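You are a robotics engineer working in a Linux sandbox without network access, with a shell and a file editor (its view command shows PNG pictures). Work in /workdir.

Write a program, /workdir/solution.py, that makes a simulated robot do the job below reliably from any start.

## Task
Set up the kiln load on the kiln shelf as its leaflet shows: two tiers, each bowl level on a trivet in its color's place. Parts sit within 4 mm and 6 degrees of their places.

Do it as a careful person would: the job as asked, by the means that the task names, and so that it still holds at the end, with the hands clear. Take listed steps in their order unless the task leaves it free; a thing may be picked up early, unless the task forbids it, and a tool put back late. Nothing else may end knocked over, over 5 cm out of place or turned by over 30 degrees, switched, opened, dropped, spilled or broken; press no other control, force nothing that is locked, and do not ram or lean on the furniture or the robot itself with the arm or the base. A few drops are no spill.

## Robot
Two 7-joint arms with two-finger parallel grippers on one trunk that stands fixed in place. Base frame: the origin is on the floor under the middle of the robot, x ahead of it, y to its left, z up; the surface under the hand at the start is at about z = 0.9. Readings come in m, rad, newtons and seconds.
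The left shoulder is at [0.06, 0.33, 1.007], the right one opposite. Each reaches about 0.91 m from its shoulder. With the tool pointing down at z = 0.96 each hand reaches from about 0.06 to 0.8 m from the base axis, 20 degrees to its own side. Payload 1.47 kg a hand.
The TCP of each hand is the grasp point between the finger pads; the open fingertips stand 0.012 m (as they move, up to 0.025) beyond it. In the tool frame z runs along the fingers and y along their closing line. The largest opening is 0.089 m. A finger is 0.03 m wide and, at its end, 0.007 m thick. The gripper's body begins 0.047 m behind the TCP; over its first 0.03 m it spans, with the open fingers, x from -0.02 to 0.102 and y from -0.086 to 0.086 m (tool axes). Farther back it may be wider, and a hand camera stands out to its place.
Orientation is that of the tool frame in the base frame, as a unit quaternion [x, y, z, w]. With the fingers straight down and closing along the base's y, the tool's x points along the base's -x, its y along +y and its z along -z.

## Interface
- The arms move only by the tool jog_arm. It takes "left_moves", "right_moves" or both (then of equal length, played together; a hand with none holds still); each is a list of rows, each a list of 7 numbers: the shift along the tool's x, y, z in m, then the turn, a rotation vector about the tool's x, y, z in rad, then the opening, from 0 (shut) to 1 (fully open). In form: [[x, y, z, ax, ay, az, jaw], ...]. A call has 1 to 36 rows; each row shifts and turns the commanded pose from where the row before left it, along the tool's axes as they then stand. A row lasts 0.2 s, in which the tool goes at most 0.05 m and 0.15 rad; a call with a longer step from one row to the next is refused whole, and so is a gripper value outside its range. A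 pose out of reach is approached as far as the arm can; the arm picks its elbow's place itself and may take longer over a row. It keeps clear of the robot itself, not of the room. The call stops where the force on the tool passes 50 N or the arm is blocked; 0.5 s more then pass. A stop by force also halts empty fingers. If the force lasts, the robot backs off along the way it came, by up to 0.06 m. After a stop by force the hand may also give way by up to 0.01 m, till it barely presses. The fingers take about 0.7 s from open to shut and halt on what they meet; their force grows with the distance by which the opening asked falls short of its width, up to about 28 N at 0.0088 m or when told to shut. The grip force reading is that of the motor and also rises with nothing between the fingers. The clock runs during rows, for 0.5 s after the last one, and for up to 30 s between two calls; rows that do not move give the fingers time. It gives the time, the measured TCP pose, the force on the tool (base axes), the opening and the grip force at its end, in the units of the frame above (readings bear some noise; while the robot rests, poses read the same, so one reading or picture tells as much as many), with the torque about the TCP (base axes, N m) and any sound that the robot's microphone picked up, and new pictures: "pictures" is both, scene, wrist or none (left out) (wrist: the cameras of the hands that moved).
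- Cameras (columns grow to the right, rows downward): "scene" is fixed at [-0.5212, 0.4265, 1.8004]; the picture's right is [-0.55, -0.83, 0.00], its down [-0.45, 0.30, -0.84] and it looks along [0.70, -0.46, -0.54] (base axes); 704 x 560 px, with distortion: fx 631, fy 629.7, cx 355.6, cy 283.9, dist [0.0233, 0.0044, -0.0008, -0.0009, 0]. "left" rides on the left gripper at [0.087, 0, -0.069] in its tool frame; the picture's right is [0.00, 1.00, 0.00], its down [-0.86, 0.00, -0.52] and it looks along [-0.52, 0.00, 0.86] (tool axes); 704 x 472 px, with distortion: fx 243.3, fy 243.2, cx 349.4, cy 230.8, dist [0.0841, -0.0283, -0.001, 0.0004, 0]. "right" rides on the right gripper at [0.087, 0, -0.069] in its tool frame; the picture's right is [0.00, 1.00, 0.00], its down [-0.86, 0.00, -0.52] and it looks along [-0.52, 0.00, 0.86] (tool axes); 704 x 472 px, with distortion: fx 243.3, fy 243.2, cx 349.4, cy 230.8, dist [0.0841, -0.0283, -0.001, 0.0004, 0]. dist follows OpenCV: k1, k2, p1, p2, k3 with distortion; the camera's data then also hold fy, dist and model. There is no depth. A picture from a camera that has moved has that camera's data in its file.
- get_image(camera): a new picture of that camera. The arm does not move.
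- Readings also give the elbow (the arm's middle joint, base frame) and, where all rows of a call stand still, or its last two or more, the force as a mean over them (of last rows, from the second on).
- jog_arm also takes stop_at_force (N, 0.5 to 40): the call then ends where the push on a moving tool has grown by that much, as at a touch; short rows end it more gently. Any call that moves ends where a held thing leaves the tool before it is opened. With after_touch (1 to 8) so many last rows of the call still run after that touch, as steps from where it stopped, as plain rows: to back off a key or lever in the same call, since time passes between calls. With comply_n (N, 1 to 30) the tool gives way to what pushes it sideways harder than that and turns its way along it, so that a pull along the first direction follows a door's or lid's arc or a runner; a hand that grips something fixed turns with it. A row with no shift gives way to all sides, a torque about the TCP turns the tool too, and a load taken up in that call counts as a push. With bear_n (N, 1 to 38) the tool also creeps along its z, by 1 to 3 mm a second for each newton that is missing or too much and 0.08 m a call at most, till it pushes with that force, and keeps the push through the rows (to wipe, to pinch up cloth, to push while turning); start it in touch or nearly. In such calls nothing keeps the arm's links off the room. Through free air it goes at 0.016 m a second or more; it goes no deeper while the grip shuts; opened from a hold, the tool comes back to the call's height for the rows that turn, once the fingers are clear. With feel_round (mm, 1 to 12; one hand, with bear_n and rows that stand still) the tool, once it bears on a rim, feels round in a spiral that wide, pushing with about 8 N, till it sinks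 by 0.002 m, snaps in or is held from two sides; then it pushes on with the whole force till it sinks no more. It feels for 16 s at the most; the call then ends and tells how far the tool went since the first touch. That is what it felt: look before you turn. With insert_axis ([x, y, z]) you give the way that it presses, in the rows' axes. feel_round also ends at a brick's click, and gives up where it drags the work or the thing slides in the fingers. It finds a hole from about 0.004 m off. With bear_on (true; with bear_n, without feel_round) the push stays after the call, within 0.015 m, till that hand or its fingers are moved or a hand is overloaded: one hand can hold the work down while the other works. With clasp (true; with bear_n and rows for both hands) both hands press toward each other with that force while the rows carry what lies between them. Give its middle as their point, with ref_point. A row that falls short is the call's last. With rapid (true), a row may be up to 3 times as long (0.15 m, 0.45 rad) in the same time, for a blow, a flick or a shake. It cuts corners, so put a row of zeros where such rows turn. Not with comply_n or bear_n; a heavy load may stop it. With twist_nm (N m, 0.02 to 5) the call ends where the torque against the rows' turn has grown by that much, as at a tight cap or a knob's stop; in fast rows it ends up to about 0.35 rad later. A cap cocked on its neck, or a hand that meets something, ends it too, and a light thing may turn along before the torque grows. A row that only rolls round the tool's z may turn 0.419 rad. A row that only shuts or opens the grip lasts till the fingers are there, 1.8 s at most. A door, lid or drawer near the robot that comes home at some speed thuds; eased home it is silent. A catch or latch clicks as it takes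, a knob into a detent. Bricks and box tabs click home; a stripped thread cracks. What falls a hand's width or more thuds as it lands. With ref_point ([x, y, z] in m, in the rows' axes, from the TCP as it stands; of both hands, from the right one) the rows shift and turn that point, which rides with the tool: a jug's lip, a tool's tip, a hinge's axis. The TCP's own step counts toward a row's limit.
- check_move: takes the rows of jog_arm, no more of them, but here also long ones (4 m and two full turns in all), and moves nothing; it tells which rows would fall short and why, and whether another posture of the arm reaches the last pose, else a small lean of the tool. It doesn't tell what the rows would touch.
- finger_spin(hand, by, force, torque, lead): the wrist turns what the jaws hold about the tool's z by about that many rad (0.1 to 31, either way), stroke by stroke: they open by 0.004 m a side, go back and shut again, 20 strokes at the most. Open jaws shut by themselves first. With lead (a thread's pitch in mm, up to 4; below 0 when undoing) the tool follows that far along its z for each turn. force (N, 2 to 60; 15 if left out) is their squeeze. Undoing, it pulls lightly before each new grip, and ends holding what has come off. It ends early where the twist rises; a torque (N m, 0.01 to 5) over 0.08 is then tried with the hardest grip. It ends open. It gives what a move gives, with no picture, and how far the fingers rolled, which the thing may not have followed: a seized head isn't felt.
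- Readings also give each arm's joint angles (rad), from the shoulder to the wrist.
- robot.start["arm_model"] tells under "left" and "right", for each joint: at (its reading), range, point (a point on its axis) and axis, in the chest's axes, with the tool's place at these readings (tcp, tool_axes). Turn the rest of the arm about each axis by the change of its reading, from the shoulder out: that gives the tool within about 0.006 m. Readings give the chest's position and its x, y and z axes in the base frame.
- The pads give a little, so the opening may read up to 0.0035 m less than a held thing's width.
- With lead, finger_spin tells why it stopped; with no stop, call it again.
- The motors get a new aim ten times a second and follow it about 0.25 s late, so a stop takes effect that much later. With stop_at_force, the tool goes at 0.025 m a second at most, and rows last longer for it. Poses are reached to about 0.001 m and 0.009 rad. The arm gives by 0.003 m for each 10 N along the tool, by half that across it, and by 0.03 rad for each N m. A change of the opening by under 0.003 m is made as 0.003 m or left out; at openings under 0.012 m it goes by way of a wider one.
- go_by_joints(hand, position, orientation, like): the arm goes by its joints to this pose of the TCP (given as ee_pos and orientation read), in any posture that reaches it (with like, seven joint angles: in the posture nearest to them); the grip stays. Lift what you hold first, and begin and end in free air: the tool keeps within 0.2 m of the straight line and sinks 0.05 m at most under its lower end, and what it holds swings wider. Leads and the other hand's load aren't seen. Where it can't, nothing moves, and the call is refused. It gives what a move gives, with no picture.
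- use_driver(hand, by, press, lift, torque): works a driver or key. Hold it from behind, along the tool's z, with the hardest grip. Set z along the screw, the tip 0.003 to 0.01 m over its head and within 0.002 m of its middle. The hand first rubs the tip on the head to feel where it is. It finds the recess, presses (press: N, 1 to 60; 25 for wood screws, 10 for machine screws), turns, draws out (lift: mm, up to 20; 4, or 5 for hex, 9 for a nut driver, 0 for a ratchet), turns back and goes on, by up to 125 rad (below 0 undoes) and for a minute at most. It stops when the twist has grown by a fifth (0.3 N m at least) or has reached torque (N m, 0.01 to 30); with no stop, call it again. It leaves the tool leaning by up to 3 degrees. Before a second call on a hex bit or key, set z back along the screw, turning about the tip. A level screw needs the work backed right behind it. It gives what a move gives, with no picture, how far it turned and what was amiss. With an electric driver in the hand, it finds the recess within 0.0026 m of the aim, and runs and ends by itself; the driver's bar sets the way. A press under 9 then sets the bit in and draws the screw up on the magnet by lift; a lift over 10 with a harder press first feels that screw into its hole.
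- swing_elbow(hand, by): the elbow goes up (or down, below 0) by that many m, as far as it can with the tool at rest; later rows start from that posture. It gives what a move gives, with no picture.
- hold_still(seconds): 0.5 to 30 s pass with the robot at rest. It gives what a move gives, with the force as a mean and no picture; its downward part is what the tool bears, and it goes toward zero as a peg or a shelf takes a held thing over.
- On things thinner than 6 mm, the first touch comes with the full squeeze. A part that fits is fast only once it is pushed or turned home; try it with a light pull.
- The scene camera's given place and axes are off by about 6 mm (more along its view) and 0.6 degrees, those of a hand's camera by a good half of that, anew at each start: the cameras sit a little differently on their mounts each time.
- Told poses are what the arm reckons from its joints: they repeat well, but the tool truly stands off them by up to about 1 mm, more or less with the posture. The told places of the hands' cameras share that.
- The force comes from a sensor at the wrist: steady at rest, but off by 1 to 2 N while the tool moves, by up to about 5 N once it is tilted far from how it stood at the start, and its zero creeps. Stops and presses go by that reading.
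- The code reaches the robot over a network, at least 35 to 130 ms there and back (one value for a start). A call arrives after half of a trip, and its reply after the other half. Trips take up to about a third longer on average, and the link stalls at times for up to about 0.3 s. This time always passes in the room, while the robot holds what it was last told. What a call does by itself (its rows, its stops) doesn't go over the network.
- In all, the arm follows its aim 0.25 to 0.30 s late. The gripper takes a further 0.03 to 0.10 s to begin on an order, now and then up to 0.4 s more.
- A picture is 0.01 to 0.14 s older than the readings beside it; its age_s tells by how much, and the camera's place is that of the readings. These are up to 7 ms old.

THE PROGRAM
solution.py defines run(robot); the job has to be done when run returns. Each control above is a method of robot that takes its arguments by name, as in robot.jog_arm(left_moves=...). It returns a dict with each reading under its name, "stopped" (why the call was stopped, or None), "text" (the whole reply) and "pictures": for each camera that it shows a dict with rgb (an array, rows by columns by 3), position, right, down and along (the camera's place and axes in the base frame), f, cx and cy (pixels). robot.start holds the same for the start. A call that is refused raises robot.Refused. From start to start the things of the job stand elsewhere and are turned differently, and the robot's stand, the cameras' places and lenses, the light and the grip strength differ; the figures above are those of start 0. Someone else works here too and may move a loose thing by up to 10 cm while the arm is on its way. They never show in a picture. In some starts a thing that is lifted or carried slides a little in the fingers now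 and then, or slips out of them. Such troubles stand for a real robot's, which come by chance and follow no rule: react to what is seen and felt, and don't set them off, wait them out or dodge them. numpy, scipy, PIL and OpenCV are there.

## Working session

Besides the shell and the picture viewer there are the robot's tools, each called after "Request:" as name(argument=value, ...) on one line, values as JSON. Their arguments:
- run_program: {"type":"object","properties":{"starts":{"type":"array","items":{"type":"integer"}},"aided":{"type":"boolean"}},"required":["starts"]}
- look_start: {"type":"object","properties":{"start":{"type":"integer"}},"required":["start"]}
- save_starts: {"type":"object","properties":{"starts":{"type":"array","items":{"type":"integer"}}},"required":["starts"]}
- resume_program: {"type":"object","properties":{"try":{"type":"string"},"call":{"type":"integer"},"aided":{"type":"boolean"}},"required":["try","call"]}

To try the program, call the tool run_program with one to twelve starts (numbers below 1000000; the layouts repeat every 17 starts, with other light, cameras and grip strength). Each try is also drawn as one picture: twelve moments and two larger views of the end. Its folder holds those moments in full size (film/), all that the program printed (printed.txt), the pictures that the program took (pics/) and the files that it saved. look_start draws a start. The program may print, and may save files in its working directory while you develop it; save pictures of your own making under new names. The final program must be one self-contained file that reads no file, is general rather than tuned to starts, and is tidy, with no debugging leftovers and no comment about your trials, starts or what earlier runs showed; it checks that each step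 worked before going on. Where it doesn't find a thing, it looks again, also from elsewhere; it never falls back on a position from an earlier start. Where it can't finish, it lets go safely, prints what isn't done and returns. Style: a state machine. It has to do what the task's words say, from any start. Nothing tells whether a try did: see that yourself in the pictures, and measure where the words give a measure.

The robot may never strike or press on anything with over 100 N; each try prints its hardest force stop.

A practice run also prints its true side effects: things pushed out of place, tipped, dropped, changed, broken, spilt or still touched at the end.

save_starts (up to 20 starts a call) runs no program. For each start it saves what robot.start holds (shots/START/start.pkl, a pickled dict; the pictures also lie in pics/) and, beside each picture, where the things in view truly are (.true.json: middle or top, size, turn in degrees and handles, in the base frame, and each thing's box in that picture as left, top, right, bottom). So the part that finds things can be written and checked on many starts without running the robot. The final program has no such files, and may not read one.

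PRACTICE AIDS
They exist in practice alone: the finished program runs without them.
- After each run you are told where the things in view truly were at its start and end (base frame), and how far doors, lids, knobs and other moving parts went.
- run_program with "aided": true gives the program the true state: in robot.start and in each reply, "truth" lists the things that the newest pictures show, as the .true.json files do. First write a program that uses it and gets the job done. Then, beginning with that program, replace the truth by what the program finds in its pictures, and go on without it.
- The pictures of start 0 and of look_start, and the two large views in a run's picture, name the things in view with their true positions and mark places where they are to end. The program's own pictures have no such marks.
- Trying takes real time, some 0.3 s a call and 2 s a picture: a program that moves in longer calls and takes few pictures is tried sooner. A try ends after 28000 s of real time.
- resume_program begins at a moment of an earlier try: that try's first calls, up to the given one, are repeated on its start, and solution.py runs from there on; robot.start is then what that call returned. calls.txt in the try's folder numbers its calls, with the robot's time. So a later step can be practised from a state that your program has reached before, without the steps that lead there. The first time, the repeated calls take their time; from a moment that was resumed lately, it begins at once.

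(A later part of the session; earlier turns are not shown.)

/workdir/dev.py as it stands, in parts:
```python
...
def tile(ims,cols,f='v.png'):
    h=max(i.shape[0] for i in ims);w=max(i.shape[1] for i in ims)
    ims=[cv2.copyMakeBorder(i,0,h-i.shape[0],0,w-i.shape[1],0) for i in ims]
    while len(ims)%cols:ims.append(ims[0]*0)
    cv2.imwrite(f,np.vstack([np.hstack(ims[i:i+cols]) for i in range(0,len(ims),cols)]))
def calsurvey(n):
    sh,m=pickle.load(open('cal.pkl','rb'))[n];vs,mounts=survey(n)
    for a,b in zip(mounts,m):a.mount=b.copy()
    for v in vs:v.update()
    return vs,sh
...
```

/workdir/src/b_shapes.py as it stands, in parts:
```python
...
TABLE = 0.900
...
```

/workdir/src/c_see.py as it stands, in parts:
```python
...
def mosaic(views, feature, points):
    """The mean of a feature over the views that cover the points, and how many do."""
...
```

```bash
            self.note(len(views), 'views', len(world.spots), 'spots', len(world.things), 'things', [np.round(arm.camera.mount * 1000, 1).tolist() for arm in self.arms])  # DEV
            if len(world.things) == len(PLAN) + 3:
                break
        return State.CHOOSE if world.things else State.FINISH

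    def choose(self):
        world, self.task = self.world, None
        place = next(iter(world.open_places()), None)
        if (place is None or place.kind == "deck") and not self.inspected:
            self.spot, self.inspected = world.the("shelf" if place else "deck").middle, True
            return State.INSPECT
        if place is None or self.tries[place] == MOST_TRIES:
            return State.FINISH
        self.tries[place] += 1
        fitting = [part for part in world.all_of(place.kind) if part.place is None and part.colour == place.colour]
        if not fitting:
            return State.SEARCH
        self.task = next(filter(None, self.plans(place, fitting)), None)
        if self.task is None:
            print(f"There is no way to bring the {place.name} to its place.")
            return State.FINISH
        t = self.task; pitch = lambda T: np.arcsin((T[:3, 2] @ [np.cos(tool_yaw(T)), np.sin(tool_yaw(T)), 0]))  # DEV
        self.note(place.name if t.place else 'ASIDE %s %s tilt %.0f>%.0f' % (t.part.kind, np.round(t.goal[:2, 3], 2), np.degrees(tilt(t.source)), np.degrees(tilt(t.goal))), t.arm.side, 'cost %.1f' % t.cost, np.round(t.source[:2, 3], 3), 'pitch %.2f %.2f' % (pitch(t.source @ t.grip), pitch(t.goal @ t.grip)))  # DEV
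        return State.APPROACH

    def doubt(self, thing):
        """A thing is not where it should be: look round there."""
        thing.lost, self.spot = True, thing.middle
        return State.INSPECT

    def approach(self):
        task, part = self.task, self.task.part
        self.travel(task.arm, raised(task.source @ task.grip, HOVER), APPROACH[part.kind])
        view = task.arm.look()
        rating, pose = sight(part.kind, task.source, [view])
        self.note('  hover %.2f' % rating, fmt(inverse(task.source) @ pose), self.true(task.arm, part.kind, pose))  # DEV
        if (rating < 0.8 * LEAST_RATING[part.kind] or apart(pose, task.source) > 5 * MM
                or (part.colour and colour_of(pose, [view]) not in (part.colour, None))):
            part.misses.append(task.source @ task.grip)
            return self.doubt(part)
        part.pose = task.source = pose
        return State.GRASP

    def grasp(self):
        """Go down by feel, shut the fingers and note how the part lies between them."""
        task, arm, kind = self.task, self.task.arm, self.task.part.kind
        tool = task.source @ task.grip
        self.world.vacate(task.part)
        task.part.misses.append(tool)
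        arm.move([arm.true_to(raised(tool, HOVER - 8 * MM))])
        if arm.feel(arm.true_to(tool), force=6, pace=5 * MM) and arm.pose[2, 3] > tool[2, 3] + 2 * MM:
            raise Stopped("the fingers met something")
        arm.grip(0.0)
        if not band(arm.opening, *WIDTHS[kind]):
            raise Stopped(f"the fingers shut to {arm.opening / MM:.1f} mm")
        task.part.misses.clear()
        view = arm.look()
        pose = fit(kind, task.source, [view], ON_SUPPORT, reaches=(5, 3, 2, 1))
        self.held = inverse(arm.pose) @ pose
        self.pictured = self.in_hand(view)
        self.note('  shut %.1f' % (arm.opening / MM), '%.2f' % rate(kind, [pose], [view])[0], fmt(task.grip @ self.held), 'free', fmt(inverse(self.held) @ self.pictured), self.true(arm, kind, pose))  # DEV
        return State.CARRY

    def in_hand(self, view):
        """The held part's pose in the tool frame, as a picture shows it."""
        return inverse(view.tool) @ fit(self.task.part.kind, view.tool @ self.held, [view], IN_HAND,
                                        view.tool[:3, :3], reaches=(6, 4, 2, 1.5, 1))

    def holding(self):
        return self.held is not None and band(self.task.arm.opening, *WIDTHS[self.task.part.kind])

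    def carry(self):
        """Bring the part over its goal, then measure both the goal and the part in the hand."""
        task, arm, kind = self.task, self.task.arm, self.task.part.kind
        self.travel(arm, raised(task.goal @ inverse(self.held), 0.025))
        view = arm.look()
        if not self.holding():
            raise Stopped(f"the {kind} has slipped out")
        if task.place and kind != "deck":
            change = self.follow_base(task.place, view)
            if change is None:
                self.world.the(task.place.base).lost = True
                raise Stopped(f"the {task.place.base} is not where it was")
            task.goal = change @ task.goal
        pictured = self.in_hand(view)
        slide = inverse(self.pictured) @ pictured
        self.note('  held %.1f' % (arm.opening / MM), '%.2f' % rate(kind, [arm.pose @ pictured], [view])[0], fmt(slide), self.true(arm, kind, arm.pose @ self.held))  # DEV
        if task.place and (kind == "deck" or np.linalg.norm(slide[:3, 3]) > 3 * MM or tilt(slide) > 0.14):
            self.held, self.pictured = self.held @ slide, pictured
        return State.SET_DOWN

    def set_down(self):
        """Lower the part till it touches, and let go. A deck that does not sink home is aimed anew."""
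        task, arm = self.task, self.task.arm
        tool = task.goal @ inverse(self.held)
        for height in (0.02, 0.013, 0.012):
            arm.move([arm.true_to(raised(tool, height))], pace=0.01)
        touched = arm.feel(arm.true_to(raised(tool, -5 * MM)), force=3, pace=0.8 * MM)
        self.note('  touch', touched, fmt(inverse(task.goal) @ arm.pose @ self.held), arm.reply[arm.side + '_wrist_force'])  # DEV
        if not self.holding():
            raise Stopped(f"the {task.part.kind} has slipped out")
        early = arm.pose[2, 3] - tool[2, 3] > 2.5 * MM
        if early and task.place and task.part.kind == "deck" and task.setbacks < 2:
            task.setbacks += 1
            return State.CARRY
        self.let_go()
        if task.place and touched and not early:
            return State.CHECK
        task.part.place, self.spot = task.place, task.part.middle
        return State.INSPECT

    def let_go(self):
        task, arm = self.task, self.task.arm
        task.part.pose, self.held, self.inspected = task.goal, None, False
        arm.grip(RELEASE[task.part.kind])
        arm.move([raised(arm.aim, HOVER)], pace=0.015)

    def check(self):
        task, part = self.task, self.task.part
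        view = task.arm.look()
        if part.kind != "deck" and (change := self.follow_base(task.place, view)) is not None:
            task.goal = change @ task.goal
        rating, part.pose = sight(part.kind, task.goal, [view])
        self.note('  check %.2f' % rating, fmt(inverse(task.goal) @ part.pose), self.true(task.arm, part.kind, part.pose))  # DEV
        part.place, self.spot = task.place, part.middle
        good = rating > LEAST_RATING[part.kind] and self.world.fills(part, task.place)
        return State.CHOOSE if good else State.INSPECT

    def inspect(self):
        world, spot, self.task = self.world, self.spot, None
        (_, poses), arm = min(((self.circuit(arm, spot), arm) for arm in self.arms), key=lambda each: each[0][0])
        views = self.pictures_from(arm, poses)
        self.note('INSPECT', np.round(spot, 3), arm.side, len(views))  # DEV
        for t in world.things:  # DEV
            if t.lost: self.note('  truth', [(x['name'].split()[-1], x['centre'], x['tilt']) for x in arm.reply.get('truth') or [] if x['name'].split()[-1] == t.kind and np.linalg.norm(np.array(x['centre']) - t.middle) < .16])  # DEV
        import pickle; pickle.dump((world.things, spot, [a.camera.__dict__ for a in self.arms], [(v.told, v.tool, v.opening, v.focal, v.centre, v.dist, np.uint8(v.rgb)) for v in views], arm.side), open('insp%03d.pkl' % arm.reply['t'], 'wb')) if any(t.lost for t in world.things) and 0 else 0  # DEV
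        world.review(views, spot)
        for thing in world.things:
            if thing.lost:
                x, y, _ = thing.middle
                world.relocate(thing, views, (x - 0.2, x + 0.2, y - 0.2, y + 0.2))
        if any(thing.lost for thing in world.things):
            return State.SEARCH
        self.searches = 0
        for part in world.parts():
            if part.place and not world.fills(part, part.place):
                self.note('  VACATE', part.place.name)  # DEV
                world.vacate(part)
        return State.CHOOSE

    def search(self):
        world = self.world
        if self.searches == len(SURVEY_OFFSETS):
            print("A thing that the job needs is not to be found.")
            return State.FINISH
        views = self.tour(SURVEY_OFFSETS[self.searches])
        self.searches += 1
        self.note('SEARCH')  # DEV
        lost = [thing for thing in world.things if thing.lost]
        if not lost:
            world.note_loose(views)
            return State.CHOOSE
        world.relocate(lost[0], views, COUNTER)
        self.spot = lost[0].middle
        return State.SEARCH if lost[0].lost else State.INSPECT

    def recover(self):
        """Take a part that is still held back to where it was; else get the hand clear and look round."""
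        task = self.task
        if task is None:
            for arm in self.arms:
                if not arm.parked:
                    arm.move([raised(arm.aim, 0.02)])
                    self.park(arm)
            return State.CHOOSE if self.world.things else State.SURVEY
        arm, part = task.arm, task.part
        self.note('  recover', np.round(arm.pose[:3, 3], 3), arm.opening)  # DEV
        if self.holding():
            task.setbacks += 1
            task.goal, task.place = task.source, None
            return State.CARRY if task.setbacks < 5 else State.FINISH
        if self.held is not None:
            x, y, _ = middle(part.kind, arm.pose @ self.held)
            part.pose = resting(part.kind, level(yaw=heading(part.pose))[:3, :3], x, y, self.world.floor_at((x, y), part))
        self.task = self.held = None
        part.lost, self.spot = True, part.middle
        arm.grip(APPROACH[part.kind])
        arm.move([raised(arm.aim, HOVER)], pace=0.015)
        return State.INSPECT

    def finish(self):
        """Set down what is held, get the hands clear and tell what is left."""
        left = [place.name for place in self.world.open_places()]
        print("Not done: " + ", ".join(left) if left else "The kiln load is set up.")
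        if self.holding():
            arm = self.task.arm
            drop = lowest(self.task.part.kind, arm.pose @ self.held) - TABLE + 5 * MM
            arm.feel(raised(arm.aim, -drop), force=3, pace=2 * MM)
            self.let_go()
        for arm in self.arms:
            if not arm.parked:
                self.park(arm)
        return State.END


def fmt(T):  # DEV
    return '[%.1f %.1f %.1f|%.1f %.1f %.1f]' % (*(T[:3, 3] / MM), *np.degrees(Rotation.from_matrix(T[:3, :3]).as_rotvec()))  # DEV


def run(robot):
    global RNG; RNG = np.random.default_rng(int(np.sum(robot.start['pictures']['left']['rgb'][::7, ::7], dtype=int)) + int(DROP * 1000))  # DEV
    Job(robot).run()
E
cat > build.sh <<'E'
#!/bin/bash
cd /workdir; cat src/[a-z]_*.py > lib.py
if [ "$1" = final ]; then grep -v '# DEV$' lib.py > /tmp/s.py; python tidy.py /tmp/s.py solution.py; elif [ "$1" = dev ]; then sed "s/DROP = 0.0 /DROP = ${2:-0.0} /" lib.py > solution.py; fi
E
./build.sh
cat > fake.py <<'E'
from dev import *
class Fake:
    class Refused(Exception):pass
    def __init__(s,n):s.start=pickle.load(open('shots/%d/start.pkl'%n,'rb'))
    def check_move(s,**k):return {'text':'ok'}
def world(n):
    vs,_=survey(n);job=Job(Fake(n))
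    for v in vs:v.camera=job.arms['right' in v.f].camera;v.update()
    assert job.world.note_shelf(vs,[a.camera for a in job.arms]);job.world.note_loose(vs);return job
if __name__=='__main__':
  W={};ims=[]
  for n in range(17):
    t=time.time();job=world(n);w=W[n]=job.world;print(n,len(w.things),len(w.spots),'%.1f'%(time.time()-t),end='; ')
  pickle.dump(W,open('worlds.pkl','wb'))
E
python fake.py
```

```text
0 22 20 6.6; 1 22 28 6.6; 2 22 19 6.0; 3 22 19 6.0; 4 22 24 6.0; 5 22 20 6.0; 6 22 20 5.9; 7 22 19 6.0; 8 22 19 6.0; 9 22 28 6.0; 10 22 24 5.9; 11 22 23 5.9; 12 22 21 6.3; 13 21 22 6.2; 14 22 19 6.1; 15 21 19 6.2; 16 22 22 6.1; 
```

```bash
cd /workdir && cat > t14.py <<'E'
from dev import *
ims=[]
for n in (0,3,7,13):
    vs,sh=calsurvey(n);xs,ys=np.arange(.2,.86,.003),np.arange(-.82,.52,.003)
    P=np.stack(np.broadcast_arrays(xs[:,None],ys,TABLE),-1);im,c=mosaic(vs,'edge',P)
    o=np.dstack([np.uint8(np.clip(im*400,0,255))]*3);o[c<2]=(80,0,0);o[im>.3]=(0,0,255)
    ims.append(cv2.resize(o[::-1,::-1],None,fx=1.5,fy=1.5))
tile(ims,2)
E
python t14.py
```

```text
(no output)
```

View /workdir/v.png

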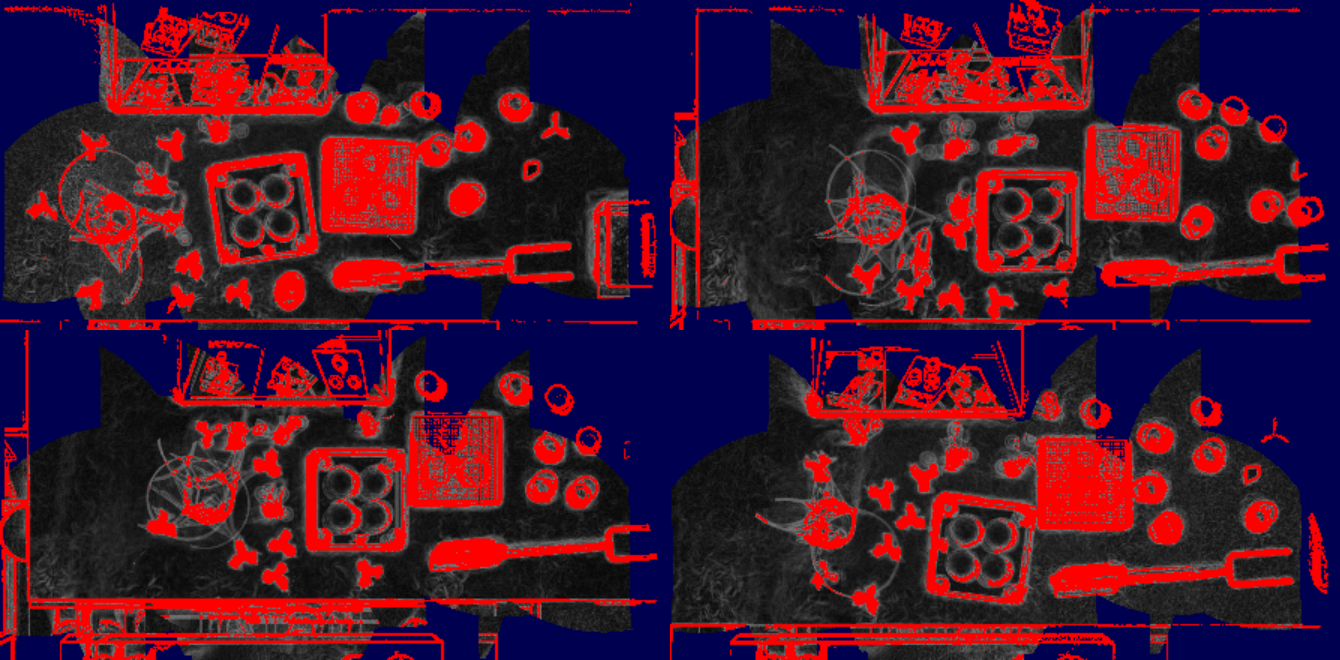

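```bash
cd /workdir && ls && wc -l src/* && cat build.sh && cat src/a_head.py src/b_shapes.py
```

```text
an.py
base.py
build.sh
cal.pkl
cal8.npy
camu.py
dev.py
dev0.py
ex.py
fake.py
lay.py
leaf.pkl
leaf.png
lib.py
log.txt
mont.py
pics
runs
shots
solution.py
src
src_v1
start0
t1.py
t10.py
t11.py
t12.py
t13.py
t14.py
t2.py
t3.py
t4.py
t5.py
t6.py
t7.py
t8.py
t9.py
v.png
v0.png
v1.png
v2.png
worlds.pkl
   92 src/a_head.py
  229 src/b_shapes.py
  424 src/c_see.py
  116 src/d_world.py
  142 src/e_arm.py
  162 src/f_plan.py
  619 src/g_job.py
 1784 total
#!/bin/bash
cd /workdir; cat src/[a-z]_*.py > lib.py
if [ "$1" = final ]; then grep -v '# DEV$' lib.py > /tmp/s.py; python tidy.py /tmp/s.py solution.py; elif [ "$1" = dev ]; then sed "s/DROP = 0.0 /DROP = ${2:-0.0} /" lib.py > solution.py; fi
"""Set up a two-tier kiln load on the kiln shelf, as its leaflet shows.

Every thing is found by fitting its outline to the pictures of the hand cameras. A state machine
then fills the leaflet's places in order: it plans a grasp, looks, picks, looks at the part in the
hand, sets it down by touch and checks the result. Lengths are in metres, angles in radians.
"""
from dataclasses import dataclass, field
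from enum import Enum, auto
from functools import lru_cache
from itertools import product

import cv2
import numpy as np
from scipy.ndimage import maximum_filter
from scipy.spatial.transform import Rotation

LOG = open('log.txt', 'w', buffering=1); DROP = 0.0  # DEV
MM = 0.001
TURN = 2 * np.pi
THIRD = TURN / 3
ALL_ROUND = np.arange(24) * TURN / 24
THREE_WAYS = np.arange(3) * THIRD
UP = np.array([0.0, 0.0, 1.0])


# ------------------------------------------------------------------------------------------------
# Frames
# ------------------------------------------------------------------------------------------------

def frame(position=(0, 0, 0), rotation=np.eye(3)):
    pose = np.eye(4)
    pose[:3, :3], pose[:3, 3] = rotation, position
    return pose


def spin(vector):
    return Rotation.from_rotvec(vector).as_matrix()


def level(x=0.0, y=0.0, z=0.0, yaw=0.0):
    cos, sin = np.cos(yaw), np.sin(yaw)
    return frame((x, y, z), [[cos, -sin, 0], [sin, cos, 0], [0, 0, 1]])


def attitude(yaw, lean, twirl=0.0):
    """A rotation that leans the z axis toward yaw, after a twirl about it."""
    return Rotation.from_euler("ZYZ", [yaw, lean, twirl]).as_matrix()


def inverse(pose):
    return frame(-pose[:3, :3].T @ pose[:3, 3], pose[:3, :3].T)


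def apply(pose, points):
    return np.asarray(points) @ pose[:3, :3].T + pose[:3, 3]


def raised(pose, height):
    return frame(height * UP) @ pose


def nudged(pose, step, axes=np.eye(3)):
    """The pose, shifted by step[:3] and turned about its origin by step[3:], in the given axes."""
    return frame(pose[:3, 3] + axes @ step[:3], spin(axes @ step[3:]) @ pose[:3, :3])


def heading(pose):
    return np.arctan2(pose[1, 0], pose[0, 0])


def tilt(pose):
    return np.arccos(np.clip(pose[2, 2], -1, 1))


def apart(first, second):
    """The horizontal distance between two poses."""
    return np.linalg.norm(first[:2, 3] - second[:2, 3])


def wrap(angle, period=TURN):
    return (angle + period / 2) % period - period / 2


def unit(vectors):
    return vectors / (np.linalg.norm(vectors, axis=-1, keepdims=True) + 1e-12)


def span(half, step):
    """Values from -half to half, zero among them."""
    count = int(round(half / step))
    return np.arange(-count, count + 1) * step


# ------------------------------------------------------------------------------------------------
# The things: sizes and outlines. The origin of each lies in the middle of its underside.
# ------------------------------------------------------------------------------------------------

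TABLE = 0.900
SHELF_HALF, SHELF_HEIGHT, POCKET_DEPTH, SOCKET_DEPTH = 90 * MM, 14 * MM, 2 * MM, 5 * MM
DECK_HALF, DECK_PLATE, DECK_RING, KNOB_RADIUS, KNOB_TOP = 86 * MM, 10.7 * MM, 27.5 * MM, 7 * MM, 40 * MM
DECK_RINGS = [48 * MM * np.array([np.cos(k * THIRD), np.sin(k * THIRD)]) for k in range(3)]
DECK_DOTS = (np.arange(24) - 11.5) * 6.83 * MM
PIN_LENGTH = 9 * MM
WING = np.array([[1, 0], [25, 0], [25, 20], [23.5, 20], [15, 8], [1, 8]]) * MM
WING_THICKNESS, TRIVET_RADIUS, TRIVET_HEIGHT, TRIVET_SEAT = 1.4 * MM, 25 * MM, 20 * MM, 8 * MM
BOWL_RADIUS, BOWL_FOOT, BOWL_HEIGHT, BOWL_RIM = 22 * MM, 13 * MM, 20 * MM, 1.4 * MM
POST_RADIUS, POST_BORE, POST_HEIGHT = 11 * MM, 6 * MM, 55 * MM
JAR_RADIUS, JAR_HEIGHT = 50 * MM, 125 * MM
LEAFLET_WIDTH, LEAFLET_LENGTH, LEAFLET_SLOPE = 0.425, 0.302, np.radians(60)

# Red and blue against green, as logarithms.
TINTS = {"green": (-0.27, -0.34), "blue": (-0.26, 0.36), "red": (0.64, -0.11), "yellow": (0.11, -0.64),
         "orange": (0.40, -0.52), "purple": (0.26, 0.31), "white": (0.0, -0.03)}

# What grows toward the left of an edge, as weights of red, green and blue; ANY is any change.
LIGHT = np.ones(3) / 3
DARK = -LIGHT
TAN = np.array([0.7, 0.7, -0.4])
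ANY = np.zeros(3)


def edge(points, tangents, contrast):
    """Rows of point, tangent and contrast."""
    return np.hstack([points, np.broadcast_to(tangents, points.shape),
                      np.broadcast_to(contrast, points.shape)])


def line(start, end, step, contrast):
    start, end = np.asarray(start, float), np.asarray(end, float)
    count = max(1, int(np.linalg.norm(end - start) / step))
    shares = (np.arange(count)[:, None] + 0.5) / count
    return edge(start + shares * (end - start), unit(end - start), contrast)


def polygon(corners, step, contrast):
    return np.vstack([line(a, b, step, contrast) for a, b in zip(corners, np.roll(corners, -1, 0))])


def square(half, z, step, contrast):
    return polygon([(-half, -half, z), (half, -half, z), (half, half, z), (-half, half, z)], step, contrast)


def circle(radius, z, count, contrast):
    angles = np.arange(count) * TURN / count
    cos, sin = np.cos(angles), np.sin(angles)
    return edge(np.c_[radius * cos, radius * sin, np.full(count, z)], np.c_[-sin, cos, 0 * sin], contrast)


def facing(ring, eye, radius):
    """Which points of a ring round the z axis lie on the side of a cylinder that the eye sees."""
    return ring[:, :2] @ eye[:2] > radius ** 2


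def flanks(radius, low, high, eye, step):
    """The two lines that bound a cylinder round the z axis, as the eye sees it."""
    distance = np.hypot(*eye[:2])
    if distance < 1.5 * radius:
        return np.zeros((0, 9))
    angles = np.arctan2(eye[1], eye[0]) + np.array([-1, 1]) * np.arccos(radius / distance)
    feet = radius * np.c_[np.cos(angles), np.sin(angles)]
    return np.vstack([line((*foot, low), (*foot, high), step, ANY) for foot in feet])


@lru_cache
def shelf_edges():
    mark = np.array([[-72, -10.6, 14], [-72, 10.6, 14], [-84.5, 0, 14]]) * MM
    return np.vstack([square(SHELF_HALF, SHELF_HEIGHT, 5 * MM, TAN), polygon(mark, 1.5 * MM, DARK)])


@lru_cache
def deck_edges():
    dot = circle(1.25 * MM, DECK_PLATE, 4, DARK)
    dots = [dot[index % 4] + np.r_[x, y, np.zeros(7)]
            for index, (x, y) in enumerate(product(DECK_DOTS, DECK_DOTS[:-1]))
            if np.hypot(x, y) > 15 * MM]
    return np.vstack([dots, square(DECK_HALF, DECK_PLATE, 5 * MM, ANY)])


def trivet_edges(eye):
    faces = []
    for index in range(3):
        wing = level(yaw=index * THIRD)
        side = np.sign(wing[:3, 1] @ eye)
        if abs(wing[:3, 1] @ eye) < 0.12 * np.linalg.norm(eye):
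            continue
        corners = apply(wing, np.c_[WING[:, 0], np.full(len(WING), side * WING_THICKNESS / 2), WING[:, 1]])
        faces += [line(a, b, 2 * MM, side * LIGHT) for a, b in zip(corners, corners[1:])]
    return np.vstack(faces) if faces else np.zeros((0, 9))


@lru_cache
def bowl_wall():
    """Points on the outside of a bowl, and the normals there."""
    phase, angle = (grid.ravel() for grid in np.meshgrid(np.linspace(0, np.pi / 2, 15), np.arange(48) * TURN / 48))
    bulge = BOWL_RADIUS - BOWL_FOOT
    radius, outward = BOWL_FOOT + bulge * np.sin(phase), np.c_[np.cos(angle), np.sin(angle)]
    rise = BOWL_HEIGHT / (np.pi / 2)
    return np.c_[radius[:, None] * outward, rise * phase], unit(np.c_[rise * outward, -bulge * np.cos(phase)])


def bowl_edges(eye):
    rim = circle(BOWL_RADIUS - BOWL_RIM / 2, BOWL_HEIGHT, 48, ANY)
    if eye[2] > 0.5 * np.linalg.norm(eye):
        return rim
    points, normals = bowl_wall()
    rays = unit(eye - points)
    grazing = np.abs((rays * normals).sum(1)) < 0.035
    contour = edge(points[grazing], unit(np.cross(normals, rays)[grazing]), ANY)
    return np.vstack([rim if eye[2] > BOWL_HEIGHT else rim[facing(rim, eye, BOWL_RADIUS)][::2], contour]
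                     + [circle(BOWL_FOOT, 0, 28, ANY)] * int(eye[2] < 0))


def post_edges(eye):
    edges = [flanks(POST_RADIUS, 3 * MM, POST_HEIGHT - 3 * MM, eye, 5 * MM)]
    for z, side in ((0, -1), (POST_HEIGHT, 1)):
        ring = circle(POST_RADIUS, z, 24, ANY)
        if side * (eye[2] - z) > 0.15 * np.linalg.norm(eye):
            edges += [ring, circle(POST_BORE, z, 24, side * DARK)]
        else:
            edges.append(ring[facing(ring, eye, POST_RADIUS)])
    return np.vstack(edges)


def jar_edges(eye):
    lid = circle(JAR_RADIUS, JAR_HEIGHT, 60, ANY)
    return np.vstack([lid[~facing(lid, eye, JAR_RADIUS)], flanks(JAR_RADIUS, 0.02, 0.09, eye, 8 * MM)])


def leaflet_edges(eye):
    half = LEAFLET_WIDTH / 2
    back, top = LEAFLET_LENGTH * np.cos(LEAFLET_SLOPE), LEAFLET_LENGTH * np.sin(LEAFLET_SLOPE)
    return polygon([(0, half, 0), (0, -half, 0), (back, -half, top), (back, half, top)], 10 * MM, LIGHT)


OUTLINES = {"shelf": lambda eye: shelf_edges(), "deck": lambda eye: deck_edges(), "trivet": trivet_edges,
            "bowl": bowl_edges, "post": post_edges, "jar": jar_edges, "leaflet": leaflet_edges}
HEIGHTS = {"shelf": SHELF_HEIGHT, "deck": DECK_PLATE, "trivet": TRIVET_HEIGHT, "bowl": BOWL_HEIGHT,
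           "post": POST_HEIGHT, "jar": JAR_HEIGHT}
# How far a part leans when it is at rest on a flat floor.
RESTS = {"trivet": (0, -np.pi / 2, np.pi), "bowl": (0, np.pi), "post": (0, np.pi / 2)}


@lru_cache
def body(kind):
    """Points that span a thing."""
    if kind == "trivet":
        wing = polygon(np.c_[WING[:, 0], 0 * WING[:, 0], WING[:, 1]], 1.4 * MM, ANY)[:, :3]
        return np.vstack([apply(level(yaw=index * THIRD), wing) for index in range(3)])
    if kind == "bowl":
        return bowl_wall()[0][::2]
    if kind == "post":
        return np.vstack([circle(POST_RADIUS, z, 16, ANY)[:, :3] for z in np.linspace(0, POST_HEIGHT, 6)])
    if kind == "jar":
        return circle(JAR_RADIUS, 0, 24, ANY)[:, :3]
    return np.array(list(product(*[np.linspace(-DECK_HALF, DECK_HALF, 11)] * 2, (0, HEIGHTS[kind]))))


def middle(kind, pose):
    return apply(pose, HEIGHTS[kind] / 2 * UP)


def lowest(kind, pose):
    return apply(pose, body(kind))[:, 2].min()


def resting(kind, rotation, x, y, floor):
    """The pose of a part that is turned like this and rests on a floor, with its middle over x and y."""
    pose = frame(rotation=rotation)
    return frame(np.r_[(x, y) - middle(kind, pose)[:2], floor - lowest(kind, pose)], rotation)


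# ------------------------------------------------------------------------------------------------
# The hand's shape, in the tool frame
# ------------------------------------------------------------------------------------------------

FULL_OPENING = 0.089


def fingertip(opening):
    """How far the fingertips stand beyond the TCP."""
    return np.sqrt(0.055 ** 2 - (opening / 2 - 0.0089) ** 2) - 0.0295


def block(low, high):
    """The eight corners of a block, from its near and far face, each (x0, x1, y0, y1, z)."""
    return np.array([(x, y, face[4]) for face in (low, high) for x in face[:2] for y in face[2:4]])


def finger_blocks(opening):
    inner, tip = opening / 2 / MM, fingertip(opening) / MM
    finger = [block((-15.5, 15.5, inner, inner + 7, tip), (-15.5, 15.5, inner, inner + 7, tip - 17)),
              block((-15.5, 15.5, inner, inner + 12, tip - 17), (-15.5, 15.5, inner, inner + 14, tip - 38)),
              block((-18, 18, inner, inner + 17, tip - 38), (-20, 20, inner, inner + 48, tip - 62)),
              block((-20, 20, inner, inner + 48, tip - 62), (-20, 20, 10, min(86, inner + 50), -60))]
    return [corners * (MM, side * MM, MM) for corners in finger for side in (1, -1)]


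PALM_BLOCKS = [MM * corners for corners in (
    block((-20, 20, -52, 52, -47), (-38, 38, -52, 52, -77)),
    block((-38, 38, -52, 52, -77), (-38, 38, -52, 52, -150)),
    block((-61, -38, -25, 25, -80), (-61, -38, -25, 25, -118)),
    block((-45, 45, -45, 45, -150), (-45, 45, -45, 45, -290)),
    block((75, 105, -17, 17, -60), (75, 105, -17, 17, -100)),
    block((38, 105, -17, 17, -100), (38, 45, -17, 17, -125)))]


def skin(corners, step):
    """Points on the faces of a block."""
    cube = corners.reshape(2, 2, 2, 3)
    sizes = [np.linalg.norm(np.diff(cube, axis=axis), axis=-1).max() for axis in range(3)]
    shares = np.array(list(product(*(np.linspace(0, 1, int(size / step) + 2) for size in sizes))))
    shares = shares[np.isin(shares, (0, 1)).any(1)]
    weights = np.stack([1 - shares, shares], -1)
    return np.einsum("ni,nj,nk,ijkd->nd", weights[:, 0], weights[:, 1], weights[:, 2], cube)


@lru_cache
def hand_points(opening):
    return np.vstack([skin(corners, 11 * MM) for corners in finger_blocks(opening)]
                     + [skin(corners, 20 * MM) for corners in PALM_BLOCKS])
```

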